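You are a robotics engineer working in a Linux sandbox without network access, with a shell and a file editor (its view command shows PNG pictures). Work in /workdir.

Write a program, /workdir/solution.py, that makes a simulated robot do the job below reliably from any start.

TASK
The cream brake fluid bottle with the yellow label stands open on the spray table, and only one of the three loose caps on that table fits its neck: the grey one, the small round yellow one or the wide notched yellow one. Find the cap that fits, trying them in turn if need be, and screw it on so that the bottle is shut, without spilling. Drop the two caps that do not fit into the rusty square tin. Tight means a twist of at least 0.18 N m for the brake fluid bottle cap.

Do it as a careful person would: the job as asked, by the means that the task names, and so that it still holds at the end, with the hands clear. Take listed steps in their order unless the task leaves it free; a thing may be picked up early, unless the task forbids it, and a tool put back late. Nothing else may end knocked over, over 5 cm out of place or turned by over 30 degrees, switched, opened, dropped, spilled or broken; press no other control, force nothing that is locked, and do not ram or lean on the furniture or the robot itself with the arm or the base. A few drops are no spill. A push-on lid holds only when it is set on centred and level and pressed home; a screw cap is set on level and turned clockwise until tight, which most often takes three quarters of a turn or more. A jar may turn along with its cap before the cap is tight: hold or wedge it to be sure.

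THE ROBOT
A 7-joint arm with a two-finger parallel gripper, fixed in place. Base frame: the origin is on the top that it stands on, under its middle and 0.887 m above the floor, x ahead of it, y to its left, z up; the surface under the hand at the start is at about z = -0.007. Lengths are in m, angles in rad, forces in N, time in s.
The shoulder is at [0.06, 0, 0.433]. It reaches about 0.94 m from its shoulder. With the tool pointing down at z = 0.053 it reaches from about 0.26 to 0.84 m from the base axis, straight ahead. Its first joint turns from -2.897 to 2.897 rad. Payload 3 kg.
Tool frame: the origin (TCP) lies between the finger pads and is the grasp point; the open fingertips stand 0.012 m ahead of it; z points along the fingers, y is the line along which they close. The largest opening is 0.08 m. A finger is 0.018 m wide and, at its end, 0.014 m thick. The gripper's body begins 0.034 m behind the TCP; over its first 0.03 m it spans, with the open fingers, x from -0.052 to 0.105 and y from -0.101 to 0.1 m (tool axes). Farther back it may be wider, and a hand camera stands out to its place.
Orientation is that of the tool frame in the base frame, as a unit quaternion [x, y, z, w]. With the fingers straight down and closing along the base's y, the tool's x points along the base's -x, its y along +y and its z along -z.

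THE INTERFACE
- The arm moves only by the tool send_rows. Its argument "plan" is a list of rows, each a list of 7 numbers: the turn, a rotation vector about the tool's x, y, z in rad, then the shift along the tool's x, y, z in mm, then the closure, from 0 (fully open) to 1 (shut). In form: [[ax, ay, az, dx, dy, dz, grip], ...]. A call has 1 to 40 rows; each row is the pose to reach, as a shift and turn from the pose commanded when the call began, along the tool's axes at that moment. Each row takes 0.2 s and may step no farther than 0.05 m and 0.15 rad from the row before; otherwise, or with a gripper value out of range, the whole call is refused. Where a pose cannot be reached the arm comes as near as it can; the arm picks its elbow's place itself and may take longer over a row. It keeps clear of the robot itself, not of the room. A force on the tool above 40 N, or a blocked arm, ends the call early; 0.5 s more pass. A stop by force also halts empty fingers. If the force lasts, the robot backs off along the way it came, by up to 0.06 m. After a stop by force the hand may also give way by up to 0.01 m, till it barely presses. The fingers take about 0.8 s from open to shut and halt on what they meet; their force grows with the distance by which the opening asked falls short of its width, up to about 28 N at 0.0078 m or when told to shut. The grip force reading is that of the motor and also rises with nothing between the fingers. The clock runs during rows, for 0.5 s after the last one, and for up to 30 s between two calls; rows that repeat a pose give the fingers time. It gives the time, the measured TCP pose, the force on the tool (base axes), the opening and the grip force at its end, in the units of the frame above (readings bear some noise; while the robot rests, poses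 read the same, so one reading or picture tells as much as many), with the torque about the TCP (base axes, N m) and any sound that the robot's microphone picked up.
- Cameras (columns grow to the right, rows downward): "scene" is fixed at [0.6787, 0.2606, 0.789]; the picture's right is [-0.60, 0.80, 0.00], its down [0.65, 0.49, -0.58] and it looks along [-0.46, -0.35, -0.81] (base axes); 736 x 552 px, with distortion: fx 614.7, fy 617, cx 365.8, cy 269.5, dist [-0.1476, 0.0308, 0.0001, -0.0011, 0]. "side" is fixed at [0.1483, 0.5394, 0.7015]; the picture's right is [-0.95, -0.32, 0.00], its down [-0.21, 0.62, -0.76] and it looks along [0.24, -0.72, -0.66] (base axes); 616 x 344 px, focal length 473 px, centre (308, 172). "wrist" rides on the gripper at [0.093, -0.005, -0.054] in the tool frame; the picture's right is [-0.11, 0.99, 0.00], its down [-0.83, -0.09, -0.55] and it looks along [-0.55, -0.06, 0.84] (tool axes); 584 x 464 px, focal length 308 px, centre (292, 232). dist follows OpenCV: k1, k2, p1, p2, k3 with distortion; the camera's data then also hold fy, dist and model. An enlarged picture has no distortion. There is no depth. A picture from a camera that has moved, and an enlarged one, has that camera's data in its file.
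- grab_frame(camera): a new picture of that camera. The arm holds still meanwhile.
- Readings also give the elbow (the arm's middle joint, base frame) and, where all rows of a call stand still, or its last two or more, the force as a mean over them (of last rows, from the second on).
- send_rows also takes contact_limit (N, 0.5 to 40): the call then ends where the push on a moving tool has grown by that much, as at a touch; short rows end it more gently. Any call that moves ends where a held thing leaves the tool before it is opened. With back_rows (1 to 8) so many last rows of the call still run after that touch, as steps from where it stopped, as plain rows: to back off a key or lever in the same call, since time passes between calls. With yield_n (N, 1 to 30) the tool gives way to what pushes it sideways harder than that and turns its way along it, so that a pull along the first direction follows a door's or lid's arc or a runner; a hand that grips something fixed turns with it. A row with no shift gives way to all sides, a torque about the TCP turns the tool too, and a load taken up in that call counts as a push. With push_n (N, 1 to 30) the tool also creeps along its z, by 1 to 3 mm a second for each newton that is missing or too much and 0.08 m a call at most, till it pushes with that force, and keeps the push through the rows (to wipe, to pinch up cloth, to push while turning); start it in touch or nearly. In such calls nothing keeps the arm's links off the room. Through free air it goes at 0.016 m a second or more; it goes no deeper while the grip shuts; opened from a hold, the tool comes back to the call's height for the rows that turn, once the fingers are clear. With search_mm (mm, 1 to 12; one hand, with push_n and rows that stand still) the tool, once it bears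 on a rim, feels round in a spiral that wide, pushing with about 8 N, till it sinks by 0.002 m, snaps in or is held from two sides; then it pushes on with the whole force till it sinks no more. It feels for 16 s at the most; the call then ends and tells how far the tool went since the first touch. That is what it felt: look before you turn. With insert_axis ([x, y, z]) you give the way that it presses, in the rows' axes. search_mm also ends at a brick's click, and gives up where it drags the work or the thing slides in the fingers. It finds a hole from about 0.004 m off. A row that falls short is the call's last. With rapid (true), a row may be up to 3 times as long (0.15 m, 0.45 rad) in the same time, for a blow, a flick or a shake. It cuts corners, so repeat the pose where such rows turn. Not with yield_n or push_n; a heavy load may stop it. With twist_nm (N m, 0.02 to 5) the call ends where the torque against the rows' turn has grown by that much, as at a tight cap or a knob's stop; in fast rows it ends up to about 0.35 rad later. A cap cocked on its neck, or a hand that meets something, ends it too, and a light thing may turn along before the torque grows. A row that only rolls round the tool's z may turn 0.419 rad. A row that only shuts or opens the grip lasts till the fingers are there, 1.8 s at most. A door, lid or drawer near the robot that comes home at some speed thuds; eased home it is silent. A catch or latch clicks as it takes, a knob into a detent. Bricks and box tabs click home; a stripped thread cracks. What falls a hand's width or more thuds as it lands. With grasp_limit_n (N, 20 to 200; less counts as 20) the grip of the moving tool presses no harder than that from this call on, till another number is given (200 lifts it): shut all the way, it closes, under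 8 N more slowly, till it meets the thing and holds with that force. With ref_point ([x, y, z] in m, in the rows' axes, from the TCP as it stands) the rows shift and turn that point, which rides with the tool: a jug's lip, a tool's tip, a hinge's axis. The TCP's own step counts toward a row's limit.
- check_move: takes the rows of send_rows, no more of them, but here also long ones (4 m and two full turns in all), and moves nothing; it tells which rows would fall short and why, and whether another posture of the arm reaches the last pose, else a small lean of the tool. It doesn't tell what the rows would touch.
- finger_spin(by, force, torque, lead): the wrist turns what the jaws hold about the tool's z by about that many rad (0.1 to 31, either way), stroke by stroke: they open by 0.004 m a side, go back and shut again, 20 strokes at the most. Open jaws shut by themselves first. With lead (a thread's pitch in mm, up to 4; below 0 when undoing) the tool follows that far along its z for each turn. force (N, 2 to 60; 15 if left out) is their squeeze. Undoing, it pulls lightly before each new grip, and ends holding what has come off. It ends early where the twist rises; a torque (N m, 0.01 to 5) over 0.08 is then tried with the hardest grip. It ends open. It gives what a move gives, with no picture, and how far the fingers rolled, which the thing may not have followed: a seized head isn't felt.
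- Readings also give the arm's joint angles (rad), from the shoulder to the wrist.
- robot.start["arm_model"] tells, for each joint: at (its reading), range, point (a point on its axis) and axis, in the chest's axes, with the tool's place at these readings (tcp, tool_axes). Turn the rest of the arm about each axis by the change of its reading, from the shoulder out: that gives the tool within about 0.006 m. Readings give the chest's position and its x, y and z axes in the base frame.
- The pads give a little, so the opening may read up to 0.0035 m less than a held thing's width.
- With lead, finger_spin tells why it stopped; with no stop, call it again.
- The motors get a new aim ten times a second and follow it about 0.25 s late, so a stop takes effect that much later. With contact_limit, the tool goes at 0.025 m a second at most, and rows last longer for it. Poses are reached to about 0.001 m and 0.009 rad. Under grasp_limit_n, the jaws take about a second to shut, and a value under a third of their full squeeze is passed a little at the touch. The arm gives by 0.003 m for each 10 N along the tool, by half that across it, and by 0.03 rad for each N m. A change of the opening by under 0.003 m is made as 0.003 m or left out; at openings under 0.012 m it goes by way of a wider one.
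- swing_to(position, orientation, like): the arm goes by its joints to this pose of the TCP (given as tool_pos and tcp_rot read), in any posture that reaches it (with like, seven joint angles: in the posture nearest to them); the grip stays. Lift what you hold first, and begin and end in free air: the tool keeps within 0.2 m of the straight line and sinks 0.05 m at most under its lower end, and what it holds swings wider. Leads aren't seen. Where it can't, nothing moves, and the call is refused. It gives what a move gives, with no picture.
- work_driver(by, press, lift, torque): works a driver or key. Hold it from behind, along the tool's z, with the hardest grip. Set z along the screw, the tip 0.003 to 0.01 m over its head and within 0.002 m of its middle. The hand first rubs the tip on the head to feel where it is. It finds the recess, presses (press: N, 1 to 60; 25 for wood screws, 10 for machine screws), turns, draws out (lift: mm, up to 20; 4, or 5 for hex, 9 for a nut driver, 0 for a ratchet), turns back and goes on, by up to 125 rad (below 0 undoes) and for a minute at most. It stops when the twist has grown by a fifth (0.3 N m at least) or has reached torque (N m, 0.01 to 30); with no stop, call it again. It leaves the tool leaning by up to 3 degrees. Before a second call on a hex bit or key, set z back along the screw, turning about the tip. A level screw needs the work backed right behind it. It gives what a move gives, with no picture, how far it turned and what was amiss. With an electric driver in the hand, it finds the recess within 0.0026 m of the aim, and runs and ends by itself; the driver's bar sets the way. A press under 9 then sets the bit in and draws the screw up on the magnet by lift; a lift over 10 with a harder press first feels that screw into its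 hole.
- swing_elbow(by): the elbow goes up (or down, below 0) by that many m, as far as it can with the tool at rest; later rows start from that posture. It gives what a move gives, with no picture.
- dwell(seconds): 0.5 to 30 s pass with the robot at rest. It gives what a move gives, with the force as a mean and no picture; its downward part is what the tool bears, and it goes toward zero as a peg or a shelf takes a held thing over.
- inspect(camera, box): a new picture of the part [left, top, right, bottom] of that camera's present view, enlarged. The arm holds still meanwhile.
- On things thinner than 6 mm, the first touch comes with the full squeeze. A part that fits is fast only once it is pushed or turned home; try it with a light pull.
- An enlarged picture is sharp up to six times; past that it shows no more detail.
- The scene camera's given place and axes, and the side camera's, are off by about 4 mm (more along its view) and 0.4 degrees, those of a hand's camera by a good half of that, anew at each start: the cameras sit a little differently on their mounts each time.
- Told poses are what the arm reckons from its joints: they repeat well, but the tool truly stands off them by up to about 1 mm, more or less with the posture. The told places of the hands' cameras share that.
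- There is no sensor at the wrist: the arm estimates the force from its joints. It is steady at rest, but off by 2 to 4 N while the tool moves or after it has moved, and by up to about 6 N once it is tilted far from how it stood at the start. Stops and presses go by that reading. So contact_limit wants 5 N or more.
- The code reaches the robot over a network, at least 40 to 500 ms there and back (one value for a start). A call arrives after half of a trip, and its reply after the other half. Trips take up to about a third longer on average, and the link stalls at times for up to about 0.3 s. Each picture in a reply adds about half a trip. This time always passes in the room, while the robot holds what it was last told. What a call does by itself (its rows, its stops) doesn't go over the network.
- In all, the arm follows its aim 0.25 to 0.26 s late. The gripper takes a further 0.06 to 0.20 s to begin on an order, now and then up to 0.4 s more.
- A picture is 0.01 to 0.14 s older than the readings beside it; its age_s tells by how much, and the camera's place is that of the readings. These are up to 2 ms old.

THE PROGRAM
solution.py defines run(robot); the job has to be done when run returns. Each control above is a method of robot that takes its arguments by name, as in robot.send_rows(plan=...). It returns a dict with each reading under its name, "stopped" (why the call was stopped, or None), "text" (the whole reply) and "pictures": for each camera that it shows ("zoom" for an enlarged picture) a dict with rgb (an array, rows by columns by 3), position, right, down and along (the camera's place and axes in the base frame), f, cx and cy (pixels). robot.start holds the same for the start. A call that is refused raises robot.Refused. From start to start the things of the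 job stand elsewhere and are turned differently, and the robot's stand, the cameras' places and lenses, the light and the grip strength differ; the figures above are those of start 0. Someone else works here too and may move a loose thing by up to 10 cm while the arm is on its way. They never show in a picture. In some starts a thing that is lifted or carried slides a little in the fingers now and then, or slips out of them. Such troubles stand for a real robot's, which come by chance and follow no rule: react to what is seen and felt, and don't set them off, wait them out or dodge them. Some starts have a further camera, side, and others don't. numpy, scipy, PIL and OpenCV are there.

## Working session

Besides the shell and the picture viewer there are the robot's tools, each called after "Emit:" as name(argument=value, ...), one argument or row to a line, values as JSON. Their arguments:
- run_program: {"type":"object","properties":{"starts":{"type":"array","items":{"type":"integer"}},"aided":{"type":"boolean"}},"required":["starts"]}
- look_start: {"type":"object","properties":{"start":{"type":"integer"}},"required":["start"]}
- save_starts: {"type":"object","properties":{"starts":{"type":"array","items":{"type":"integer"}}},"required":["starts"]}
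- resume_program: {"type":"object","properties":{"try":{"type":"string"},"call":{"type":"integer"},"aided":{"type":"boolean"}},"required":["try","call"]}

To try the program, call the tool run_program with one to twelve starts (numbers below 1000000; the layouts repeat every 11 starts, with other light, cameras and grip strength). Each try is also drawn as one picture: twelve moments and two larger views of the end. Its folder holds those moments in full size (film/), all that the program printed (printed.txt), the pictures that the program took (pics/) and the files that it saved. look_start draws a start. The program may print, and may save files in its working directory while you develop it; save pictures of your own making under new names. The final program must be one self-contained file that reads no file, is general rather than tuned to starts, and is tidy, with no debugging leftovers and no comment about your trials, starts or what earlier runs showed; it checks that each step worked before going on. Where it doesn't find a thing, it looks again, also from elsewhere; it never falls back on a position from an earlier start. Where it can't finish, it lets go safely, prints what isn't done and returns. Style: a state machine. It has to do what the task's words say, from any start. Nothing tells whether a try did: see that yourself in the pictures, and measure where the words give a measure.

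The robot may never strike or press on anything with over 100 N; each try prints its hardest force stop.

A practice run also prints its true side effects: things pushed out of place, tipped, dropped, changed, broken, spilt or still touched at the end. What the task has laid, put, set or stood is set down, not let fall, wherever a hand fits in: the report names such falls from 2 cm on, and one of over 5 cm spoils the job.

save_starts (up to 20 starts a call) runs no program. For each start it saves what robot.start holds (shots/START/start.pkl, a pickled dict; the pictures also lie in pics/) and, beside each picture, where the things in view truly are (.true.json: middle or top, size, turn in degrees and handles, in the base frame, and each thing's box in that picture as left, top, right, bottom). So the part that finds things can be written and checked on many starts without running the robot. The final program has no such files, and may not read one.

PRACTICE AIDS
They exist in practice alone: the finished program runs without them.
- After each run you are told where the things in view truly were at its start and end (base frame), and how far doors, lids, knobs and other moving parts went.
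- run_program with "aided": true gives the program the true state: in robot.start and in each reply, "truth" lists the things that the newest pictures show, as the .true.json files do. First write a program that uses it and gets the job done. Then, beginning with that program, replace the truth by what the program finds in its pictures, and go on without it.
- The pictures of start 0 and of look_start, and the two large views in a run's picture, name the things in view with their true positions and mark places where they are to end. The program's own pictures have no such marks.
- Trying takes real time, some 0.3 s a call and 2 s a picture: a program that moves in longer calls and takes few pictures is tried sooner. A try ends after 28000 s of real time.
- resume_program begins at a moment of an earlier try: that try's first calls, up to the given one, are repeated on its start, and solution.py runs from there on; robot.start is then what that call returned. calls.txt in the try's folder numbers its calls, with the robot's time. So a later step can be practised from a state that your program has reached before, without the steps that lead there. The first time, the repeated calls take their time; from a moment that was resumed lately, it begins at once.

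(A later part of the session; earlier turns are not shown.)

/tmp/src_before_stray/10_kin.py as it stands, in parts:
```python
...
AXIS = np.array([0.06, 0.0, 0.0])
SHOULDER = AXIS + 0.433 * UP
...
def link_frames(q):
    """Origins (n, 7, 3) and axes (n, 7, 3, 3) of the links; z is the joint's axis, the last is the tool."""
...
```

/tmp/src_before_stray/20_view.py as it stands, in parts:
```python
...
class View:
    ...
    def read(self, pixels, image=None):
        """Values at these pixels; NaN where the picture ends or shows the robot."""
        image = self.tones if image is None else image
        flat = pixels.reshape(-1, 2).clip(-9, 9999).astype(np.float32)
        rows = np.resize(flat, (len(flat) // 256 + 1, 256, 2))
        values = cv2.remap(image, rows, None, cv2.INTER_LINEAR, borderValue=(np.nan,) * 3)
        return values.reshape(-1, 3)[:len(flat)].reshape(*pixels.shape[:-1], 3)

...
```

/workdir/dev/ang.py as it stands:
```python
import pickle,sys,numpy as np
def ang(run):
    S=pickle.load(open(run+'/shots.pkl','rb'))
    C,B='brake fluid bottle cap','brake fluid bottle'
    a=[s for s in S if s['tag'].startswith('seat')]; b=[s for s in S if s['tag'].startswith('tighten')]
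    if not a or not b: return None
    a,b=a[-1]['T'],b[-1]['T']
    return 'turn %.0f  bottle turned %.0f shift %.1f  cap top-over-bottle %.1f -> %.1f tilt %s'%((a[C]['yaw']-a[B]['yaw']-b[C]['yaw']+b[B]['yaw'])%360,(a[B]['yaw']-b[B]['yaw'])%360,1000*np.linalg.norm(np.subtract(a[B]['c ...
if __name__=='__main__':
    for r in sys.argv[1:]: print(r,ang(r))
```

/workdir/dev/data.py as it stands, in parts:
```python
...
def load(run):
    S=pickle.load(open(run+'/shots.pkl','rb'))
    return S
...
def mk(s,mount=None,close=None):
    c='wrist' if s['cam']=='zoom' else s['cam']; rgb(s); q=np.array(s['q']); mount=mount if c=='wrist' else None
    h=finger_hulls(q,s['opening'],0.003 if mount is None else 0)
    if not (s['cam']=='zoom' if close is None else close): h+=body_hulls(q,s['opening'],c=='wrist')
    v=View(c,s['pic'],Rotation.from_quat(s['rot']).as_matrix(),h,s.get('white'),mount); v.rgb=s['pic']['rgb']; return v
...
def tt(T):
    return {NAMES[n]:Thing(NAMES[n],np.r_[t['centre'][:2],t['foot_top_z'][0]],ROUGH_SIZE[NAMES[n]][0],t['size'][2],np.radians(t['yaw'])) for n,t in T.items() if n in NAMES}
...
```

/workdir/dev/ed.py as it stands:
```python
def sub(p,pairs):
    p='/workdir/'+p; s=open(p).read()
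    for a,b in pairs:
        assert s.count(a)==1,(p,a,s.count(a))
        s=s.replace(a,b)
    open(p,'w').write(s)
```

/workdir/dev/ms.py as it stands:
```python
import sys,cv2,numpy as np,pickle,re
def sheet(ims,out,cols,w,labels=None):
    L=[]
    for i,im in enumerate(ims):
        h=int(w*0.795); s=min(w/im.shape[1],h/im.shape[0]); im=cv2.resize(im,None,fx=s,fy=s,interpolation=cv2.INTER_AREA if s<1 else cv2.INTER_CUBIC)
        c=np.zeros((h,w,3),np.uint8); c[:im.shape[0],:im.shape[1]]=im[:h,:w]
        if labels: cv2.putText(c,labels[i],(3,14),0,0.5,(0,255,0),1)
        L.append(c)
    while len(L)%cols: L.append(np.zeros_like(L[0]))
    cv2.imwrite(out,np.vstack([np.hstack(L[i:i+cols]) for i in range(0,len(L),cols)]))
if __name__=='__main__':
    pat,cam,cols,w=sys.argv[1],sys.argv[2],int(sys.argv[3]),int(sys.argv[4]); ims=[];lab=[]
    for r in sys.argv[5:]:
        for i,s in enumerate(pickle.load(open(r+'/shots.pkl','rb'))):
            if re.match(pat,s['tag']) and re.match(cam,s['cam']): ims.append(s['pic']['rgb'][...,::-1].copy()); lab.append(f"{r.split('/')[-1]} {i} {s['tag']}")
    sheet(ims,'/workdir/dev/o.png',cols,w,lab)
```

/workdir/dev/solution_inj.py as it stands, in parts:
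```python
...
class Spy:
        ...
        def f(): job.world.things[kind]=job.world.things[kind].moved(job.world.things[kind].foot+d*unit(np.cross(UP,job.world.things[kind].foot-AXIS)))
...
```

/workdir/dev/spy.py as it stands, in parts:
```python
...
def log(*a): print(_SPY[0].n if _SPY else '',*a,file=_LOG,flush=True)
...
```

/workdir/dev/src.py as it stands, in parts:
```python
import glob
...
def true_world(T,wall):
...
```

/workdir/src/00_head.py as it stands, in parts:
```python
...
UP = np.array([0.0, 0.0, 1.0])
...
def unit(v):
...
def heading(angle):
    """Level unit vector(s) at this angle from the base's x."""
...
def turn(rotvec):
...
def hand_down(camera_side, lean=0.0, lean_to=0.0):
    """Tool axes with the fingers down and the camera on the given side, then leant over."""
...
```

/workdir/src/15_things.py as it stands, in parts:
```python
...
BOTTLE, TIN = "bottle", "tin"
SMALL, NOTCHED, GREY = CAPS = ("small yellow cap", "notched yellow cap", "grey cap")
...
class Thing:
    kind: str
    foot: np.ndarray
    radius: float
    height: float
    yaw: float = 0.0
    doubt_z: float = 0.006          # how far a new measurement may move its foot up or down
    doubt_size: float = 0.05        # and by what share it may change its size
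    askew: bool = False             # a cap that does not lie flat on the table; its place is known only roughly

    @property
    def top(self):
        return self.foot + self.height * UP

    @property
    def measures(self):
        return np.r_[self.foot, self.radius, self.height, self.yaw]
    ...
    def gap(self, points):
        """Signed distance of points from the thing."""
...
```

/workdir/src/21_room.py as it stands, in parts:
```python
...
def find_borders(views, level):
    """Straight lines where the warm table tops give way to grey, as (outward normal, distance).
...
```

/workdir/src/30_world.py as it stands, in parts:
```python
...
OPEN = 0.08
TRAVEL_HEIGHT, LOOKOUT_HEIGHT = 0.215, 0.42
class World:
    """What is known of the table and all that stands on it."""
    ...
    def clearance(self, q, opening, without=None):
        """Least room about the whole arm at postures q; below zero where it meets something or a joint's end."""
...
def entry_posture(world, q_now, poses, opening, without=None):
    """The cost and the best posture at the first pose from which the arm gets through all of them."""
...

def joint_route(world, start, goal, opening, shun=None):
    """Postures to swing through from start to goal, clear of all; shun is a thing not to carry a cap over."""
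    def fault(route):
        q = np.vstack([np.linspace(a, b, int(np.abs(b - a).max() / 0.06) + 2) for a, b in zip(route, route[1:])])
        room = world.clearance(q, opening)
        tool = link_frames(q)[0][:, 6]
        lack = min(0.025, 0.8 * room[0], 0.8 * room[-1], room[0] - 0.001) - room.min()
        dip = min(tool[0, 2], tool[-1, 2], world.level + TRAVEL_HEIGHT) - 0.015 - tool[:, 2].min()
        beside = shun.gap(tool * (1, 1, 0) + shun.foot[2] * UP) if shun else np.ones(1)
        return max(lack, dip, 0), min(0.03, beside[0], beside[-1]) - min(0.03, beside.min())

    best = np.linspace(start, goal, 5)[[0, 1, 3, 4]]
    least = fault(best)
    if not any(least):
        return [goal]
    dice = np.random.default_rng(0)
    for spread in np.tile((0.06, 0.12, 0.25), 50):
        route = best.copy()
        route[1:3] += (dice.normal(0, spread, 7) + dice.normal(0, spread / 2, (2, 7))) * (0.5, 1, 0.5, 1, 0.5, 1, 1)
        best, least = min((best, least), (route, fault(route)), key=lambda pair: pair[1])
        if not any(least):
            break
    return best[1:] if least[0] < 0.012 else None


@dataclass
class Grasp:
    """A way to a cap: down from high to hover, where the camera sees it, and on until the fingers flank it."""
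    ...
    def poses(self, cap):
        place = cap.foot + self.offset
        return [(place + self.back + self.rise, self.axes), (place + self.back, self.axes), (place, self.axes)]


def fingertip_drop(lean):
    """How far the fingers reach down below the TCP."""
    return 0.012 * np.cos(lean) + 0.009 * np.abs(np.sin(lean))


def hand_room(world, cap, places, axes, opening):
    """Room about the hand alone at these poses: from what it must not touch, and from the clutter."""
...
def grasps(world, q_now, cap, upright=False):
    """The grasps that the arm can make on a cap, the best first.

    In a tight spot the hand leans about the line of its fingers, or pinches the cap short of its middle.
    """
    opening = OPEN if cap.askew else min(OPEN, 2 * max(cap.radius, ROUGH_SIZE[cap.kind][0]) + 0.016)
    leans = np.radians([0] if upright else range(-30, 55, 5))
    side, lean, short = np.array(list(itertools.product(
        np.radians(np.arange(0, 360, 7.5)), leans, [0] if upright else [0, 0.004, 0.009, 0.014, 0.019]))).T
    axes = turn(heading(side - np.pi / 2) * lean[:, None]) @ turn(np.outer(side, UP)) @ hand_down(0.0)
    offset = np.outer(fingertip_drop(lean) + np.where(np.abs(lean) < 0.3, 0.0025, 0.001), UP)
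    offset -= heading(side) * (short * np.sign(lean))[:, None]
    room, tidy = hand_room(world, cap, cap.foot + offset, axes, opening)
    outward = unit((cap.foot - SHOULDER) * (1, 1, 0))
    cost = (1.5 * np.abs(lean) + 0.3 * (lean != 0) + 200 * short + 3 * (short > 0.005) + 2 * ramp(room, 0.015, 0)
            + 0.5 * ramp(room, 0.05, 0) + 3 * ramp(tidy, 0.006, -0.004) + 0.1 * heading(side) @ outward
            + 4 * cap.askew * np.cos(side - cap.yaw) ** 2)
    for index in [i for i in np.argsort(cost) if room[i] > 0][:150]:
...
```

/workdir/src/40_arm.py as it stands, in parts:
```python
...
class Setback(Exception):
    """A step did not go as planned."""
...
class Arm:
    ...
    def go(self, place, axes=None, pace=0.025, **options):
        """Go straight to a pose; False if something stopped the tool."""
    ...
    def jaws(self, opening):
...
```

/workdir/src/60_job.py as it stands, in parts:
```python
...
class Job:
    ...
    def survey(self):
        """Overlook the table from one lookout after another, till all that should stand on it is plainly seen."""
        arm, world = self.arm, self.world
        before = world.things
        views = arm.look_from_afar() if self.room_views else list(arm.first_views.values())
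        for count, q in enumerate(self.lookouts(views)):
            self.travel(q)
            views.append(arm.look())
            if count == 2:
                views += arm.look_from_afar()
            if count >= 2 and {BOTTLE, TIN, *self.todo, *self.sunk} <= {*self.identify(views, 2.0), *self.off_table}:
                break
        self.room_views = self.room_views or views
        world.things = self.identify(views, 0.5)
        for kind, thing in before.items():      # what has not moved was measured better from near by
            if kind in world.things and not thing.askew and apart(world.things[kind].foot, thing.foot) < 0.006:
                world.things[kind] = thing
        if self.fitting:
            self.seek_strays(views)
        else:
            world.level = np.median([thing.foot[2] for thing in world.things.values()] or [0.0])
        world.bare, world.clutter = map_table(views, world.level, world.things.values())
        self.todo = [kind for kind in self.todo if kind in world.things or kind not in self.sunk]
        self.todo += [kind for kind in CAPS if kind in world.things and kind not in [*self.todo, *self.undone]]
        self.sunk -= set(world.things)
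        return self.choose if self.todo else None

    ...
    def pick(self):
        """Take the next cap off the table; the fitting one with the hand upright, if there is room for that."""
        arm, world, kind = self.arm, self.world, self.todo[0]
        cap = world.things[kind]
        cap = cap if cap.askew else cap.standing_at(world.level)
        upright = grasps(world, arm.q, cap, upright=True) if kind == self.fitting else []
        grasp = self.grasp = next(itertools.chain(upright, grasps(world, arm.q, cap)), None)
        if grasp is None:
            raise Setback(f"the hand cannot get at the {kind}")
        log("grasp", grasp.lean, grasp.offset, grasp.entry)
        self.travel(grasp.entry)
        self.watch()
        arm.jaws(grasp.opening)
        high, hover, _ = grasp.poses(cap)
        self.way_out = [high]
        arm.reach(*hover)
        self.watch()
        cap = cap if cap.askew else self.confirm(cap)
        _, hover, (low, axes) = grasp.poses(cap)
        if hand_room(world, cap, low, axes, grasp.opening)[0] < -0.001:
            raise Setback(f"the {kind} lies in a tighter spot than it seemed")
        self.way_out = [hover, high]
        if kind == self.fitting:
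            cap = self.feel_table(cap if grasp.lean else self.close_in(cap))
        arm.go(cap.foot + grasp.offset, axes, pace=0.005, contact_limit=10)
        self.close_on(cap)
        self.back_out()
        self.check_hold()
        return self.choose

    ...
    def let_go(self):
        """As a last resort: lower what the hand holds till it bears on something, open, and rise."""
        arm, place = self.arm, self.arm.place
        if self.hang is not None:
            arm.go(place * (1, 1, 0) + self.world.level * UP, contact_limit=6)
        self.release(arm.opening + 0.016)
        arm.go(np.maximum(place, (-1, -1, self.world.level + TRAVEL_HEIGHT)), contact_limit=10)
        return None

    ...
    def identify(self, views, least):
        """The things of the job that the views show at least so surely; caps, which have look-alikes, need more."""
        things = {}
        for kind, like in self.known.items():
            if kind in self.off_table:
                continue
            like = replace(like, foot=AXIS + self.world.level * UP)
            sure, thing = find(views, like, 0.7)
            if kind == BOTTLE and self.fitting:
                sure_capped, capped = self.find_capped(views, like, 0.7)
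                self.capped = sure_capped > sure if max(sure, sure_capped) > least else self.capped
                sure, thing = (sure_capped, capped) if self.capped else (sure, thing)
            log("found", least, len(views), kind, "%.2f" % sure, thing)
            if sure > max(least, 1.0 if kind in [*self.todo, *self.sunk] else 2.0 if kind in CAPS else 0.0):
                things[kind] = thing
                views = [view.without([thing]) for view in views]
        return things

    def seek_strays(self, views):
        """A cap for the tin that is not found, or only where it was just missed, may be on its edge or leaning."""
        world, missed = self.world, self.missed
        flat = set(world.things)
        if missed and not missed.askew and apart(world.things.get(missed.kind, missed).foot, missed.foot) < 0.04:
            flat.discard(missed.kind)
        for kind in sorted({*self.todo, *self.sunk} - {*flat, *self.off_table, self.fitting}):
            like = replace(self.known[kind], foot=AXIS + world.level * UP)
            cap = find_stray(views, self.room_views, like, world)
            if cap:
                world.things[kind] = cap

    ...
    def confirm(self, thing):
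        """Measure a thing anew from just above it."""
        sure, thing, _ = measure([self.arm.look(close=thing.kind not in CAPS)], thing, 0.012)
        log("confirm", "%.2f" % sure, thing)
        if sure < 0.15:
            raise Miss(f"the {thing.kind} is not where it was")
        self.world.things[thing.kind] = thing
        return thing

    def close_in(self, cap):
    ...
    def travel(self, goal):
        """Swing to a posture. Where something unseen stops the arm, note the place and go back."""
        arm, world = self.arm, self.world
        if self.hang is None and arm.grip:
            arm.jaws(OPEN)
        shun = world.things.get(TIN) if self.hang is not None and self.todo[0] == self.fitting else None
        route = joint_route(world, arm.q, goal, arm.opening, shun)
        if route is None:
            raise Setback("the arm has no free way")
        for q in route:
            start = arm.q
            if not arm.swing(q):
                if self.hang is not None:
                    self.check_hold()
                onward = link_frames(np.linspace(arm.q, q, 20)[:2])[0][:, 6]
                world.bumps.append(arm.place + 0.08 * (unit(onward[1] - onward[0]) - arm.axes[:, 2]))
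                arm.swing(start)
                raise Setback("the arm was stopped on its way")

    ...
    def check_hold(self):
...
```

```bash
cd /workdir/dev && cat > r2.py <<'E'
from data import *
import os
C=[]
for run in sorted(glob.glob('../runs/03[789]*')+glob.glob('../runs/04[013]*')):
    S=load(run)
    a=[s for s in S if s['tag'].startswith('pick small')]; b=[s for s in S if s['tag'].startswith('seat')]
    if not a or not b: continue
    S0=[s for s in S if s['n']<=a[0]['n'] and (s['tag']=='start' or s['tag'].startswith('survey'))]
    wh={}; V=[]
    for s in S0:
        s['white']=wh.get(s['cam']); V.append(mk(s)); wh[s['cam']]=V[-1].white
    th=tt(b[0]['T']); th.pop(SMALL); lv=th[BOTTLE].foot[2]
    moves=[('seat',np.array(a[0]['q']),np.array(b[0]['q']))]
    for k in ('notched','grey'):
        p=[s for s in S if s['tag'].startswith('pick '+k)]; d=[s for s in S if s['tag'].startswith('drop '+k)]
        if p and d and d[0]['n']-p[0]['n']<22: moves.append((k,np.array(p[0]['q']),np.array(d[0]['q'])))
    C.append((int(run.split('start')[1]),{k:t.measures for k,t in th.items()},lv,find_borders(V,lv),moves))
pickle.dump(C,open('/tmp/routes.pkl','wb'))
E
python3 r2.py; cat > r3.py <<'E'
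from data import *
C=pickle.load(open('/tmp/routes.pkl','rb')); R={}
for n,th,lv,bd,moves in sorted(C,key=lambda c:c[0]%11):
    w=World(); w.level=lv; w.borders=bd; w.things={k:Thing(k,m[:3],*m[3:]) for k,m in th.items()}
    for k,a,b in moves:
        t0=time.time(); r=ROUTE(w,a,b,k) if 'ROUTE' in globals() else joint_route(w,a,b,0.033,w.things[TIN] if k=='seat' else None); dt=time.time()-t0
        if r is None: print('none',n,k); continue
        r=[a,*r]; q=np.vstack([np.linspace(x,y,20) for x,y in zip(r,r[1:])]); o,f=link_frames(q); P=o[:,6]
        R.setdefault((k,n%11),[]).append((len(r)-1,1000*np.linalg.norm(P[-1]-P[0]),1000*np.linalg.norm(np.diff(P,axis=0),axis=1).sum(),1000*(P[:,2].max()-lv),1000*(P[:,2].min()-lv),np.degrees(np.arccos(-f[:,6,2,2].clip(-1,1))).max(),1000*w.things[TIN].gap(P*(1,1,0)+lv*UP).min(),1000*w.clearance(q,0.04).min(),1000*dt))
for k in sorted(R): v=np.array(R[k]); print(k,len(v),'worst: n %d direct %d length %d top %d low %d tilt %d tin %d room %d ms %d'%tuple(v[v[:,3].argmax()]))
E
python3 r3.py
```

```text
('grey', 0) 2 worst: n 3 direct 179 length 748 top 378 low 215 tilt 24 tin -59 room 33 ms 19
('grey', 1) 3 worst: n 1 direct 298 length 310 top 217 low 215 tilt 10 tin -62 room 41 ms 1
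('grey', 2) 2 worst: n 3 direct 446 length 526 top 250 low 214 tilt 14 tin -60 room 29 ms 21
('grey', 3) 2 worst: n 1 direct 399 length 438 top 217 low 209 tilt 30 tin -61 room 38 ms 1
('grey', 4) 2 worst: n 1 direct 311 length 322 top 215 low 200 tilt 45 tin -61 room 57 ms 1
('grey', 5) 2 worst: n 1 direct 168 length 171 top 216 low 215 tilt 9 tin -61 room 46 ms 1
('grey', 6) 2 worst: n 3 direct 401 length 409 top 233 low 213 tilt 7 tin -61 room 44 ms 6
('grey', 7) 3 worst: n 1 direct 238 length 242 top 218 low 215 tilt 0 tin -61 room 56 ms 1
('grey', 8) 4 worst: n 3 direct 288 length 310 top 215 low 201 tilt 50 tin -60 room 58 ms 4
('grey', 9) 3 worst: n 1 direct 269 length 276 top 219 low 215 tilt 0 tin -61 room 72 ms 2
('grey', 10) 3 worst: n 1 direct 397 length 418 top 229 low 214 tilt 3 tin 5 room 54 ms 3
('notched', 0) 2 worst: n 3 direct 118 length 347 top 270 low 212 tilt 32 tin -61 room 47 ms 23
('notched', 1) 3 worst: n 1 direct 292 length 302 top 216 low 214 tilt 0 tin -60 room 42 ms 1
('notched', 2) 2 worst: n 1 direct 273 length 280 top 218 low 215 tilt 0 tin -62 room 72 ms 1
('notched', 3) 1 worst: n 1 direct 214 length 217 top 215 low 214 tilt 0 tin -61 room 71 ms 1
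('notched', 4) 1 worst: n 1 direct 203 length 206 top 218 low 211 tilt 1 tin -61 room 68 ms 1
('notched', 5) 2 worst: n 1 direct 177 length 178 top 217 low 212 tilt 0 tin -58 room 59 ms 1
('notched', 6) 2 worst: n 1 direct 148 length 149 top 216 low 211 tilt 0 tin -57 room 68 ms 1
('notched', 7) 2 worst: n 1 direct 86 length 87 top 217 low 213 tilt 1 tin -62 room 70 ms 2
('notched', 8) 2 worst: n 1 direct 178 length 180 top 215 low 213 tilt 0 tin -62 room 70 ms 1
('notched', 9) 3 worst: n 1 direct 78 length 79 top 217 low 213 tilt 0 tin -62 room 70 ms 2
('notched', 10) 1 worst: n 1 direct 113 length 114 top 215 low 211 tilt 0 tin -60 room 59 ms 1
('seat', 0) 6 worst: n 1 direct 149 length 155 top 236 low 209 tilt 4 tin 67 room 29 ms 3
('seat', 1) 5 worst: n 1 direct 142 length 143 top 236 low 215 tilt 0 tin 311 room 63 ms 2
('seat', 2) 4 worst: n 1 direct 204 length 420 top 240 low 215 tilt 22 tin 94 room 50 ms 5
('seat', 3) 4 worst: n 1 direct 136 length 137 top 235 low 214 tilt 3 tin 237 room 13 ms 1
('seat', 4) 4 worst: n 1 direct 64 length 64 top 235 low 216 tilt 0 tin 236 room 46 ms 2
('seat', 5) 4 worst: n 1 direct 106 length 107 top 236 low 214 tilt 0 tin 108 room 54 ms 2
('seat', 6) 4 worst: n 1 direct 111 length 112 top 236 low 219 tilt 0 tin 183 room 57 ms 1
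('seat', 7) 3 worst: n 1 direct 149 length 152 top 235 low 218 tilt 1 tin 192 room 62 ms 2
('seat', 8) 6 worst: n 3 direct 418 length 804 top 359 low 198 tilt 31 tin -27 room 24 ms 420
('seat', 9) 3 worst: n 1 direct 358 length 374 top 235 low 212 tilt 1 tin 126 room 44 ms 2
('seat', 10) 5 worst: n 1 direct 345 length 357 top 235 low 217 tilt 0 tin 90 room 62 ms 3
```

```bash
cd /workdir && python3 - <<'E'
s=open('src/30_world.py').read()
i=s.index('def joint_route'); j=s.index('@dataclass\nclass Grasp')
s=s[:i]+'''def joint_route(world, start, goal, opening, laden=False, shun=None):
    """Postures to swing through from start to goal, clear of all.

    A laden hand also keeps its way short and low, and beside the thing to shun rather than over it.
    """
    def fault(route):
        q = np.vstack([np.linspace(a, b, int(np.abs(b - a).max() / 0.06) + 2) for a, b in zip(route, route[1:])])
        room = world.clearance(q, opening)
        tool = link_frames(q)[0][:, 6]
        lack = min(0.025, 0.8 * room[0], 0.8 * room[-1], room[0] - 0.001) - room.min()
        dip = min(tool[0, 2], tool[-1, 2], world.level + TRAVEL_HEIGHT) - 0.015 - tool[:, 2].min()
        beside = np.minimum(shun.gap(tool * (1, 1, 0) + shun.foot[2] * UP), 0.03) if shun else np.zeros(1)
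        trespass = min(beside[0], beside[-1]) - beside.min()
        detour = np.linalg.norm(np.diff(tool, axis=0), axis=1).sum() - 1.2 * np.linalg.norm(tool[-1] - tool[0])
        climb = tool[:, 2].max() - max(tool[0, 2], tool[-1, 2]) - 0.02
        return max(lack, dip, 0), laden * (max(detour, 0) + 4 * max(climb, 0) + 5 * trespass)

    best = np.linspace(start, goal, 4)
    least = fault(best)
    if not any(least):
        return [goal]
    dice = np.random.default_rng(0)
    for spread in np.tile((0.03, 0.06, 0.12, 0.25), 200 if laden else 50):
        route = best.copy()
        route[1:3] += (dice.normal(0, spread, 7) + dice.normal(0, spread / 2, (2, 7))) * (0.5, 1, 0.5, 1, 0.5, 1, 1)
        best, least = min((best, least), (route, fault(route)), key=lambda pair: pair[1])
        if not any(least):
            break
    return best[1:] if least[0] < 0.012 else None


'''+s[j:]
open('src/30_world.py','w').write(s)
E
cd dev; sed -i "s/joint_route(w,a,b,0.033,w/joint_route(w,a,b,0.033,True,w/" r3.py; python3 r3.py | grep -v "n 1 "; sed -i 's/best = np.linspace(start, goal, 4)$/best = np.linspace(start, goal, 5)[[0, 1, 3, 4]]/' ../src/30_world.py; echo; python3 r3.py | grep -v "n 1 "
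python3 - <<'E'
import pickle,numpy as np
np.set_printoptions(precision=2,suppress=True)
for c in pickle.load(open('/tmp/routes.pkl','rb')):
    if c[0]%11==8: print(c[0],c[4][0][1],c[4][0][2])
E
```

```text
('grey', 0) 2 worst: n 3 direct 179 length 235 top 228 low 200 tilt 10 tin -62 room 30 ms 2360
('grey', 2) 2 worst: n 3 direct 445 length 520 top 231 low 214 tilt 4 tin -61 room 30 ms 15
('grey', 6) 2 worst: n 3 direct 401 length 410 top 224 low 213 tilt 3 tin -61 room 30 ms 6
('grey', 8) 4 worst: n 3 direct 294 length 337 top 230 low 202 tilt 50 tin -58 room 56 ms 132
('notched', 0) 2 worst: n 3 direct 118 length 126 top 216 low 203 tilt 29 tin -61 room 57 ms 292
('seat', 2) 4 worst: n 3 direct 203 length 249 top 235 low 203 tilt 16 tin 177 room 26 ms 4042
('seat', 8) 6 worst: n 3 direct 422 length 794 top 253 low 207 tilt 18 tin 29 room 33 ms 3303

('grey', 0) 2 worst: n 3 direct 179 length 214 top 233 low 200 tilt 13 tin -60 room 31 ms 479
('grey', 2) 2 worst: n 3 direct 445 length 524 top 236 low 215 tilt 6 tin -61 room 32 ms 23
('grey', 6) 2 worst: n 3 direct 401 length 410 top 224 low 213 tilt 3 tin -61 room 31 ms 6
('grey', 8) 4 worst: n 3 direct 290 length 344 top 230 low 203 tilt 49 tin -60 room 62 ms 83
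('notched', 0) 2 worst: n 3 direct 118 length 137 top 225 low 212 tilt 29 tin -61 room 67 ms 279
('seat', 2) 4 worst: n 3 direct 203 length 250 top 235 low 206 tilt 17 tin 184 room 26 ms 4244
('seat', 8) 6 worst: n 3 direct 422 length 550 top 235 low 200 tilt 19 tin 29 room 31 ms 2811
52 [ 2.    0.54 -1.68  2.89  1.08  0.62 -1.48] [ 1.71 -0.23 -0.3   2.98 -0.18  0.39 -1.82]
63 [ 1.99  0.53 -1.7   2.89  1.07  0.61  0.08] [ 1.65 -0.23 -0.22  2.98 -0.13  0.39 -1.85]
74 [ 2.    0.53 -1.71  2.89  1.06  0.61  0.09] [ 1.67 -0.24 -0.24  2.98 -0.14  0.39 -1.84]
74 [ 2.    0.53 -1.71  2.89  1.06  0.61  0.09] [ 1.66 -0.23 -0.23  2.98 -0.13  0.39 -1.85]
85 [ 1.99  0.52 -1.7   2.89  1.05  0.6   0.1 ] [ 1.63 -0.23 -0.2   2.98 -0.12  0.39 -1.86]
74 [ 2.    0.52 -1.71  2.89  1.06  0.6   0.09] [ 1.67 -0.24 -0.25  2.98 -0.14  0.39 -1.85]
```

```bash
cd /workdir/dev && cat > r4.py <<'E'
from data import *
C=[c for c in pickle.load(open('/tmp/routes.pkl','rb')) if c[0]%11==8][0]
n,th,lv,bd,moves=C
w=World(); w.level=lv; w.borders=bd; w.things={k:Thing(k,m[:3],*m[3:]) for k,m in th.items()}
cap=w.things[GREY]
for lean in (40,45,50,55,60):
  for side in (180,187.5,195,202.5,210,217.5,225):
    l,s=np.radians([lean,side]); axes=turn(heading(s-np.pi/2)*l)@turn(s*UP)@hand_down(0.0)
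    sh=np.arange(0,0.025,0.001); off=(fingertip_drop(l)+0.001)*UP-np.outer(sh,heading(s))
    room=hand_room(w,cap,cap.foot+off,axes,0.068)[0]
    ok=[i for i in range(len(sh)) if room[i]>0]
    r=None
    for i in ok:
        g=Grasp(axes,off[i],-0.06*axes[:,2],0.15*UP+0.1*unit((cap.foot-SHOULDER)*(1,1,0)),0.068,l)
        st,q=entry_posture(w,moves[0][2],g.poses(cap),0.068,GREY)
        if np.isfinite(st): r=i; break
    print(lean,side,'hand from',ok[:1],'arm from',r,np.round(1000*room[[0,4,9,14,19]],1))
E
python3 r4.py
```

```text
40 180 hand from [] arm from None [-30.3 -26.6 -22.1 -17.4 -12.8]
40 187.5 hand from [] arm from None [-31.  -27.1 -22.3 -17.4 -12.5]
40 195 hand from [] arm from None [-30.8 -26.8 -21.8 -16.8 -11.8]
40 202.5 hand from [] arm from None [-30.2 -26.2 -21.2 -16.2 -11.2]
40 210 hand from [] arm from None [-31.  -27.  -22.1 -17.1 -12.1]
40 217.5 hand from [] arm from None [-30.8 -27.  -22.3 -17.5 -12.7]
40 225 hand from [] arm from None [-30.6 -30.6 -28.1 -24.5 -21. ]
45 180 hand from [24] arm from None [-22.  -18.3 -13.6  -8.9  -4.2]
45 187.5 hand from [23] arm from None [-22.2 -18.3 -13.4  -8.5  -3.6]
45 195 hand from [22] arm from None [-21.7 -17.7 -12.7  -7.7  -2.7]
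45 202.5 hand from [22] arm from None [-21.2 -17.2 -12.2  -7.2  -2.2]
45 210 hand from [23] arm from 23 [-22.  -18.  -13.1  -8.1  -3.1]
45 217.5 hand from [] arm from None [-22.2 -18.4 -13.6  -8.7  -5.5]
45 225 hand from [] arm from None [-25.5 -25.5 -23.9 -20.6 -17.1]
50 180 hand from [15] arm from None [-13.4  -9.6  -4.9  -0.1   4.6]
50 187.5 hand from [14] arm from None [-13.1  -9.2  -4.3   0.7   5.6]
50 195 hand from [13] arm from None [-12.4  -8.4  -3.4   1.6   6.6]
50 202.5 hand from [12] arm from None [-11.9  -7.9  -2.9   2.1   7.1]
50 210 hand from [13] arm from 13 [-12.8  -8.8  -3.8   1.2   6.1]
50 217.5 hand from [] arm from None [-13.3  -9.4  -5.7  -1.9  -1.6]
50 225 hand from [] arm from None [-20.  -19.5 -17.6 -15.  -12. ]
55 180 hand from [9] arm from None [-8.4 -4.4  0.6  5.6 10.6]
55 187.5 hand from [4] arm from None [-3.8  0.1  5.  10.  14.9]
55 195 hand from [3] arm from None [-3.  1.  6. 11. 16.]
55 202.5 hand from [3] arm from None [-2.4  1.6  6.5 11.5 16. ]
55 210 hand from [4] arm from None [-3.4  0.6  5.6  8.8 12. ]
55 217.5 hand from [9] arm from None [-5.9 -3.4  0.   2.5  3.3]
55 225 hand from [] arm from None [-13.5 -12.7 -10.9  -8.6  -6. ]
60 180 hand from [9] arm from None [-8.3 -4.3  0.7  5.7 10.7]
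60 187.5 hand from [4] arm from None [-3.4  0.6  5.6 10.5 15.5]
60 195 hand from [0] arm from None [ 1.7  5.5 10.4 15.2 20.1]
60 202.5 hand from [0] arm from None [ 4.4  8.2 13.  17.7 22.5]
60 210 hand from [1] arm from None [-0.6  3.3  8.2 13.1 17.5]
60 217.5 hand from [6] arm from None [-5.6 -1.6  3.4  7.5  8.7]
60 225 hand from [19] arm from None [-10.7  -6.7  -3.9  -1.9   0.4]
```

```bash
cd /workdir && cat > /tmp/e.py <<'E'
import sys; sys.path.insert(0,'/workdir/dev')
from ed import sub
sub('src/15_things.py',[("""    askew: bool = False ""","""    confirmed: bool = False         # measured from near by
    askew: bool = False """)])
sub('src/30_world.py',[("""(place + self.back, self.axes), (place, self.axes)]
""","""(place + self.back, self.axes), (place, self.axes)]

    def deepen(self, world, cap):
        \"\"\"Aim as near to the middle of a newly measured cap as there is room for; False if there is none.\"\"\"
        offsets = np.linspace(self.offset * UP, self.offset, 20)
        room = hand_room(world, cap, cap.foot + offsets, self.axes, self.opening)[0]
        self.offset = offsets[np.argmax(room >= min(0.001, room.max()))]
        return room.max() > -0.001
"""),
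("""    side, lean, short = np.array(list(itertools.product(
        np.radians(np.arange(0, 360, 7.5)), leans, [0] if upright else [0, 0.004, 0.009, 0.014, 0.019]))).T
""","""    shorts = [0] if upright else [0, 0.004, 0.009, 0.014, 0.019, 0.024]
    side, lean, short = np.array(list(itertools.product(np.radians(np.arange(0, 360, 7.5)), leans, shorts))).T
""")])
sub('src/60_job.py',[
("""        for kind, thing in before.items():      # what has not moved was measured better from near by
            if kind in world.things and not thing.askew and""","""        for kind, thing in before.items():
            if thing.confirmed and kind in world.things and"""),
("""        _, hover, (low, axes) = grasp.poses(cap)
        if hand_room(world, cap, low, axes, grasp.opening)[0] < -0.001:
            raise Setback(f"the {kind} lies in a tighter spot than it seemed")
        self.way_out = [hover, high]
""","""        if not grasp.deepen(world, cap):
            raise Setback(f"the {kind} lies in a tighter spot than it seemed")
        log("deepened", 1000 * grasp.offset)
        self.way_out = [grasp.poses(cap)[1], high]
"""),
("arm.go(cap.foot + grasp.offset, axes, pace","arm.go(cap.foot + grasp.offset, grasp.axes, pace"),
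("""        self.world.things[thing.kind] = thing
        return thing
""","""        thing.confirmed = True
        self.world.things[thing.kind] = thing
        return thing
"""),
("""        if self.hang is None and arm.grip:
            arm.jaws(OPEN)
        shun = world.things.get(TIN) if self.hang is not None and self.todo[0] == self.fitting else None
        route = joint_route(world, arm.q, goal, arm.opening, shun)
""","""        laden = self.hang is not None
        if arm.grip and not laden:
            arm.jaws(OPEN)
        shun = world.things.get(TIN) if laden and self.todo[0] == self.fitting else None
        route = joint_route(world, arm.q, goal, arm.opening, laden, shun)
"""),
("""                if self.hang is not None:
                    self.check_hold()
                onward""","""                if laden:
                    self.check_hold()
                onward"""),
("like = replace(like, foot=AXIS + self.world.level * UP)","like = replace(like, foot=AXIS + self.world.level * UP, confirmed=False)"),
("like = replace(self.known[kind], foot=AXIS + world.level * UP)","like = replace(self.known[kind], foot=AXIS + world.level * UP, confirmed=False)"),
])
E
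python3 /tmp/e.py; ./build
```

```text
1506 lines
```

Emit:
run_program(
  starts=[107,96,118,129,94,99],
  aided=true,
)

```text
start 107: the program ran to its end; ended at 1208 s after 680 calls; force stops 0; side effects: none; picture: runs/044_start107/film.png
truly, at the start (base frame, m): brake fluid bottle middle [0.093, 0.317, 0.066], turned 137.0 degrees; reservoir cap middle [0.16, 0.038, 0.001], turned 10.0 degrees; rusty brush tin middle [0.263, 0.346, 0.056], turned 99.0 degrees; oil filler cap middle [0.156, 0.49, 0.004], turned 64.0 degrees
truly, at the end (base frame, m): 
The small yellow cap is on the bottle, tightened to about 0.21 N m.
setback: stopped in row 7: the held thing left the tool; the commanded pose is now the measured one
setback: the fingers missed the grey cap
setback: the fingers missed the grey cap
setback: the fingers missed the grey cap
setback: the fingers missed the grey cap
setback: the fingers missed the grey cap
setback: the fingers missed the grey cap
setback: the fingers missed the grey cap
setback: the fingers missed the grey cap
setback: the fingers missed the grey cap
setback: the fingers missed the grey cap
setback: the fingers missed the grey cap
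Not done: the grey cap is not in the tin (the fingers missed the grey cap).

start 96: the program ran to its end; ended at 487 s after 322 calls; force stops 1, the hardest at 49 N; side effects: none; picture: runs/044_start96/film.png
truly, at the start (base frame, m): brake fluid bottle middle [0.093, 0.317, 0.066], turned 137.0 degrees; reservoir cap middle [0.16, 0.038, 0.001], turned 10.0 degrees; rusty brush tin middle [0.263, 0.346, 0.056], turned 99.0 degrees; oil filler cap middle [0.156, 0.49, 0.004], turned 64.0 degrees; sanding block middle [0.396, 0.342, 0.009], turned -80.0 degrees
truly, at the end (base frame, m): brake fluid bottle middle [0.093, 0.315, 0.066], turned 95.0 degrees; reservoir cap middle [0.241, 0.374, 0.013], turned 21.0 degrees; rusty brush tin middle [0.263, 0.346, 0.056], turned 99.0 degrees; oil filler cap middle [0.286, 0.361, 0.006], turned -154.0 degrees; brake fluid bottle cap middle [0.093, 0.315, 0.136], turned -171.0 degrees
truly, parts that move: spray table right drawer slides from 0 (shut) to 336 (open) mm: 0 at the start, 0 to 0 on the way, 0 at the end
The small yellow cap is on the bottle, tightened to about 0.22 N m.
setback: the bottle has been moved
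setback: the grey cap is not to be seen

start 118: the program ran to its end; ended at 470 s after 274 calls; force stops 4, the hardest at 50 N; side effects: none; picture: runs/044_start118/film.png
truly, at the start (base frame, m): brake fluid bottle middle [0.093, 0.317, 0.066], turned 137.0 degrees; reservoir cap middle [0.16, 0.038, 0.001], turned 10.0 degrees; rusty brush tin middle [0.263, 0.346, 0.056], turned 99.0 degrees; oil filler cap middle [0.156, 0.49, 0.004], turned 64.0 degrees; waxing sponge middle [0.437, 0.197, 0.011]; sanding block middle [0.396, 0.342, 0.009], turned -80.0 degrees; primer foam pad middle [0.42, -0.002, 0.011]
truly, at the end (base frame, m): brake fluid bottle middle [0.093, 0.316, 0.066], turned 108.0 degrees; reservoir cap middle [0.246, 0.371, 0.012], turned 35.0 degrees; rusty brush tin middle [0.263, 0.346, 0.056], turned 99.0 degrees; oil filler cap middle [0.284, 0.341, 0.006], turned 93.0 degrees; brake fluid bottle cap middle [0.093, 0.316, 0.136], turned -105.0 degrees
truly, parts that move: spray table right drawer slides from 0 (shut) to 336 (open) mm: 0 at the start, 0 to 0 on the way, 0 at the end
The small yellow cap is on the bottle, tightened to about 0.24 N m.

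start 129: the program ran to its end; ended at 423 s after 272 calls; force stops 1, the hardest at 46 N; side effects: none; picture: runs/044_start129/film.png
truly, at the start (base frame, m): brake fluid bottle middle [0.093, 0.317, 0.066], turned 137.0 degrees; reservoir cap middle [0.16, 0.038, 0.001], turned 10.0 degrees; rusty brush tin middle [0.263, 0.346, 0.056], turned 99.0 degrees; oil filler cap middle [0.156, 0.49, 0.004], turned 64.0 degrees; waxing sponge middle [0.437, 0.197, 0.011]; sanding block middle [0.396, 0.342, 0.009], turned -80.0 degrees; primer foam pad middle [0.42, -0.002, 0.011]; brake fluid bottle cap middle [0.281, 0.006, 0.001], turned -46.0 degrees
truly, at the end (base frame, m): brake fluid bottle middle [0.092, 0.317, 0.066], turned 96.0 degrees; reservoir cap middle [0.288, 0.392, 0.022], turned -84.0 degrees; rusty brush tin middle [0.263, 0.346, 0.056], turned 99.0 degrees; oil filler cap middle [0.265, 0.351, 0.006], turned 49.0 degrees; brake fluid bottle cap middle [0.092, 0.317, 0.136], turned -67.0 degrees
The small yellow cap is on the bottle, tightened to about 0.22 N m.

start 94: the program ran to its end; ended at 322 s after 247 calls; force stops 1, the hardest at 52 N; side effects: none; picture: runs/044_start94/film.png
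truly, at the start (base frame, m): brake fluid bottle middle [0.34, -0.146, 0.066], turned 61.0 degrees; reservoir cap middle [0.208, -0.197, 0.0], turned -12.0 degrees; rusty brush tin middle [0.539, 0.003, 0.056], turned 124.0 degrees; oil filler cap middle [0.359, 0.069, 0.003], turned 67.0 degrees; waxing sponge middle [0.487, -0.201, 0.011]; sanding block middle [0.609, -0.111, 0.008], turned -161.0 degrees; brake fluid bottle cap middle [0.324, -0.253, 0.0], turned -18.0 degrees; primer foam pad middle [0.34, -0.337, 0.011]
truly, at the end (base frame, m): brake fluid bottle middle [0.336, -0.145, 0.066], turned 47.0 degrees; reservoir cap middle [0.507, -0.003, 0.002], turned 43.0 degrees; rusty brush tin middle [0.539, 0.003, 0.056], turned 124.0 degrees; oil filler cap middle [0.559, -0.008, 0.005], turned 68.0 degrees
The small yellow cap is on the bottle, tightened to about 0.22 N m.

start 99: the program ran to its end; ended at 519 s after 305 calls; force stops 0; side effects: none; picture: runs/044_start99/film.png
truly, at the start (base frame, m): brake fluid bottle middle [0.391, -0.054, 0.066], turned 56.0 degrees; reservoir cap middle [0.279, -0.032, 0.0], turned 11.0 degrees; rusty brush tin middle [0.492, 0.033, 0.056], turned 50.0 degrees; oil filler cap middle [0.421, 0.113, 0.003], turned 17.0 degrees; waxing sponge middle [0.446, -0.206, 0.011]; sanding block middle [0.727, 0.023, 0.008], turned -165.0 degrees
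truly, at the end (base frame, m): brake fluid bottle middle [0.39, -0.054, 0.066], turned 27.0 degrees; reservoir cap middle [0.491, 0.0, 0.002], turned 112.0 degrees; rusty brush tin middle [0.492, 0.033, 0.056], turned 50.0 degrees
The small yellow cap is on the bottle, tightened to about 0.22 N m.
setback: the cap slipped out of the fingers
```

```bash
cd /workdir && dev/lg 044_start107 | grep -v "found 2.0\|watch" | grep -A32 -m1 "== pick grey" | grep -v "found 0.5.*\(tin\|notch\|bottle\)"| cut -c1-170; grep -h "twists" runs/044*/log.txt; grep -h -B1 "deepened .*[1-9]\.[0-9]* .* 15" runs/044*/log.txt | head -40 | grep -A1 grey; python3 dev/ang.py runs/044*; dev/lg 044_start96 | grep "found 0.5.*grey\|stray\|note"; cat dev/tw.py
```

```text
210 == pick grey cap t=258
210 grasp 0.8726646259971648 [0.0176 0.0073 0.0156] [ 0.5986 -0.0223 -0.2047  2.8572 -0.0021  1.1789  0.0051]
214    swing off [ 0.5986 -0.0223 -0.2047  2.8572 -0.0021  1.1789  0.0051] [0.897, -0.028, -0.508, 2.859, -0.009, 1.178, 0.014]
223 confirm 0.96 <grey  [160.8  37.9  -6.   25.6  13.8   0. ]>
223 deepened [12.0104  4.9749 15.6079]
225 closed 0.0504 [-4.2442  0.6067 19.96  ]
227    call 227 send_rows ['stopped in row 7: the held thing left the tool; the commanded pose is now the measured one'] [0.2154, 0.064, 0.1913]
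227 == note grey cap stopped in row 7: the held thing left the tool; the commanded pose is now the measured one t=276
227 == recover grey cap t=276
231 == survey grey cap t=280
246    swing off [-0.0627 -0.7713 -0.182   3.0406 -0.0249  0.903  -3.0871] [0.183, -0.829, -0.497, 3.032, -0.312, 0.939, -2.88]
253 found 0.5 9 grey cap 0.89 <grey  [153.5  16.3  -6.1  24.1  13.3   0. ]>
253 stray 0.86 254 [0.1607 0.0004 0.0126]
253 == pick grey cap t=329
253 grasp -0.5235987755982988 [0.019  0.     0.0159] [ 0.4938 -0.1059 -0.5101  2.8383 -0.0649  0.9211 -3.0885]
264 deepened [18.      0.     15.8923]
266 closed 0.0 [-6.5648 -0.6527 22.2938]
266 == note grey cap the fingers missed the grey cap t=365
266 == recover grey cap t=365
271 == survey grey cap t=372
287 found 0.5 8 grey cap 0.04 <grey  [ -12.8 -129.2   -6.    25.    13.8   -0. ]>
287 stray 0.95 109 [ 0.1572 -0.0032  0.0145]
287 == pick grey cap t=400
287 grasp -0.5235987755982988 [0.024  0.     0.0159] [ 0.4405 -0.1076 -0.4783  2.8334 -0.0756  0.9295 -3.1022]
298 deepened [21.4737  0.     15.8923]
300 closed 0.0 [-10.0962  -0.1056  24.6582]
300 == note grey cap the fingers missed the grey cap t=425
173 twists [0.03 0.15 0.13 0.3  0.24 0.24] idle 0.135 0.078
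193 twists [0.12 0.25 0.25 0.34] idle -0.034 0.066
191 twists [0.01 0.07 0.13 0.25 0.17 0.19 0.24] idle 0.092 0.047
168 twists [0.06 0.19 0.26 0.29 0.37] idle -0.026 0.071
197 twists [0.09 0.07 0.03 0.18 0.29 0.1  0.23 0.25] idle -0.095 0.133
177 twists [-0.02  0.    0.1   0.18  0.16  0.22  0.3 ] idle 0.042 0.065
223 confirm 0.96 <grey  [160.8  37.9  -6.   25.6  13.8   0. ]>
223 deepened [12.0104  4.9749 15.6079]
--
243 confirm 0.86 <grey  [160.   38.1  -6.1  26.3  13.8  -0. ]>
243 deepened [12.2536  5.0756 15.6079]
--
241 confirm 0.86 <grey  [160.7  38.6  -6.2  26.2  13.8  -0. ]>
runs/044_start107 turn 267  bottle turned 16 shift 2.0  cap top-over-bottle 73.0 -> 70.0 tilt 0
runs/044_start118 turn 269  bottle turned 29 shift 0.0  cap top-over-bottle 73.0 -> 70.0 tilt 0
runs/044_start129 turn 266  bottle turned 41 shift 1.4  cap top-over-bottle 73.0 -> 70.0 tilt 0
runs/044_start94 turn 269  bottle turned 14 shift 4.1  cap top-over-bottle 73.0 -> 70.0 tilt 0
runs/044_start96 turn 269  bottle turned 41 shift 1.0  cap top-over-bottle 73.0 -> 70.0 tilt 0
runs/044_start99 turn 270  bottle turned 29 shift 0.0  cap top-over-bottle 73.0 -> 70.0 tilt 0
16 found 0.5 10 grey cap 1.87 <grey  [158.1  37.7  -7.6  25.9  13.8   0. ]>
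227 == note notched yellow cap the bottle has been moved t=315
248 found 0.5 9 grey cap 0.18 <grey  [160.4  37.2  -6.1  25.7  13.8   0. ]>
248 stray 0.21 168907 [-0.1215  0.3257  0.0444]
261 == note grey cap the grey cap is not to be seen t=392
279 found 0.5 8 grey cap 2.30 <grey  [158.9  37.4  -6.1  25.6  13.4  -0. ]>
322 found 0.5 7 grey cap 0.11 <grey  [ 437.9 -349.7   -6.1   25.9   13.8    0. ]>
import glob,re,os,sys,numpy as np,ast
sys.path.insert(0,'dev'); from ang import ang
for r in sys.argv[1:]:
    L=[l for l in open(r+'/log.txt') if ' twists ' in l]
    if not L: continue
    n=int(L[-1].split()[0]); F={}
    for l in open(r+'/force.txt'):
        F[int(l.split()[0])]=[ast.literal_eval(x) for x in re.findall(r'\[[^\]]*\]',l)]
    z=[F[k][0][2] for k in sorted(F) if k<=n and F[k][1][2]>25]
    txt=open(r+'/log.txt').read(); m=re.findall(r'twists \[([^\]]*)\] idle (\S+) (\S+)',txt)[-1]; t=np.array(m[0].split(),float)
    a=ang(r) if os.path.exists(r+'/shots.pkl') else ''
    print(r[5:],'L%d'%(int(r.split('start')[1])%11),'n=%d last %.2f idle %s sink %.1f'%(5*len(t),t[-4:].mean(),m[1],1000*(z[0]-min(z))),(a or '')[:38])
```

```bash
cd /workdir && for r in runs/03[1-9]* runs/04[0-4]*; do [ -f $r/log.txt ] && awk -v r=$r -v L=$(( ${r##*start} % 11 )) '/== pick/{k=$4} /left the tool/{print k, "layout", L}' $r/log.txt; done | sort | uniq -c | grep -v notched; grep -h "force" runs/044_start94/log.txt runs/044_start118/log.txt | grep -v "as much" | cut -c1-250; n=$(grep "force" runs/044_start94/log.txt | grep -v "as much" | head -1 | cut -d' ' -f1); awk -v n=$n '$1>=n-6 && $1<=n+3' runs/044_start94/force.txt; n=$(grep "force" runs/044_start118/log.txt | grep -v "as much" | head -1 | cut -d' ' -f1); awk -v n=$n '$1>=n-4 && $1<=n+3' runs/044_start118/force.txt
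```

```text
      1 grey layout 0
      1 grey layout 1
      5 grey layout 8
      1 small layout 8
      1 small layout 9
143    call 143 send_rows ['stopped in row 2: the force on the tool passed its limit at 52 N (the readings are from after the stop); the commanded pose is now the measured one'] [0.3394, -0.1472, 0.1439]
156    call 156 send_rows ['stopped in row 4: the force on the tool passed its limit at 41 N (the readings are from after the stop); the commanded pose is now the measured one'] [0.0947, 0.3172, 0.144]
159    call 159 send_rows ['stopped in row 3: the force on the tool passed its limit at 48 N (the readings are from after the stop); the commanded pose is now the measured one'] [0.0947, 0.317, 0.1439]
162    call 162 send_rows ['stopped in row 4: the force on the tool passed its limit at 45 N (the readings are from after the stop); the commanded pose is now the measured one'] [0.0941, 0.3179, 0.1436]
173    call 173 send_rows ['stopped in row 4: the force on the tool passed its limit at 50 N (the readings are from after the stop); the commanded pose is now the measured one'] [0.0927, 0.3186, 0.1431]
137 [0.3401, -0.1464, 0.1446] [0.2, 0.7, -1.6] None [-0.29, 0.11, -0.09] [0.007, -0.004, -0.0, 0.064, 0.315, -0.696, 0.335]
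138 [0.34, -0.1463, 0.1445] [-0.7, -0.8, 0.6] [0.03, 0.45, -0.95] [-0.1, 0.08, -0.02] [0.0, 0.0, 0.0, 0.0, 0.0, 0.0, 1.0]
139 [0.3399, -0.1468, 0.1444] [-3.9, -1.2, 13.4] [-3.59, -0.97, 12.25] [-0.05, 0.0, -0.01] [-0.001, 0.003, -0.0, 0.065, -0.057, 4.074, 1.0]
140 [0.3397, -0.1467, 0.1443] [-4.2, -2.4, 16.3] [-5.65, -1.19, 22.33] [0.02, -0.07, -0.01] [-0.001, 0.002, -0.0, -0.106, 0.086, 2.49, 1.0]
141 [0.3396, -0.1468, 0.144] [-10.2, 1.3, 34.8] [-7.29, 0.67, 26.13] [0.07, 0.04, 0.0] [-0.001, 0.0, -0.0, -0.195, 0.156, 1.28, 1.0]
142 [0.3398, -0.1467, 0.1434] [-2.1, -1.0, 10.9] [-5.52, 0.16, 24.64] [-0.41, -0.23, -0.11] [-0.0, -0.007, 0.0, -0.341, 0.097, 0.821, 1.0]
143 [0.3394, -0.1472, 0.1439] [0.5, -0.6, -1.0] None [-0.04, 0.25, 0.06] [0.001, -0.003, -0.0, -0.239, 0.084, 1.002, 1.0]
144 [0.3402, -0.1469, 0.1436] [-3.8, 0.0, 14.3] [-4.73, 0.36, 16.11] [-0.1, 0.13, -0.08] [-0.0, -0.001, 0.03, 0.101, -0.104, 4.08, 1.0]
145 [0.34, -0.1468, 0.1435] [-4.6, 2.1, 18.3] [-5.37, 1.47, 21.97] [-0.28, 0.17, -0.11] [0.0, 0.0, 0.03, -0.234, 0.059, 2.027, 1.0]
146 [0.3402, -0.1468, 0.1435] [-3.9, 2.1, 24.4] [-6.08, 2.5, 27.59] [-0.04, -0.06, -0.03] [-0.001, -0.003, 0.03, -0.288, 0.031, 1.322, 1.0]
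152 [0.0935, 0.3173, 0.1431] [0.9, 0.6, -0.7] None [-0.36, -0.09, -0.07] [0.0, 0.0, -0.75, 0.0, 0.0, 0.0, 0.337]
153 [0.0946, 0.3171, 0.1443] [-0.5, 0.0, -1.0] None [-0.01, -0.34, -0.23] [0.004, 0.001, 0.0, 0.482, 0.135, -1.145, 0.337]
154 [0.0946, 0.3171, 0.1442] [-0.3, 0.0, -1.1] [-0.3, -0.15, -0.97] [-0.26, -0.32, 0.02] [0.0, 0.0, 0.0, 0.0, 0.0, 0.0, 1.0]
155 [0.0941, 0.3173, 0.1443] [0.3, -1.1, 8.9] [0.89, -1.89, 11.14] [-0.27, -0.26, -0.12] [-0.004, -0.001, 0.0, -0.107, -0.001, 4.076, 1.0]
156 [0.0947, 0.3172, 0.144] [0.6, 0.9, -0.2] [0.58, -3.59, 18.74] [-0.27, -0.33, -0.07] [0.0, 0.0, 0.0, -0.028, 0.12, 2.623, 1.0]
157 [0.0946, 0.3171, 0.144] [-0.5, -3.6, 12.3] [-0.39, -1.46, 5.89] [-0.32, -0.25, -0.04] [-0.003, -0.002, 0.0, -0.121, 0.2, 1.71, 1.0]
158 [0.0946, 0.3174, 0.144] [-0.5, -1.1, 11.7] [-0.84, -2.7, 16.17] [-0.3, -0.1, 0.06] [-0.004, -0.002, 0.0, -0.139, 0.068, 3.252, 1.0]
159 [0.0947, 0.317, 0.1439] [0.1, 1.6, -0.8] [1.45, 0.14, 18.51] [-0.38, -0.32, -0.08] [0.001, 0.0, 0.0, -0.181, 0.133, 2.02, 1.0]
```

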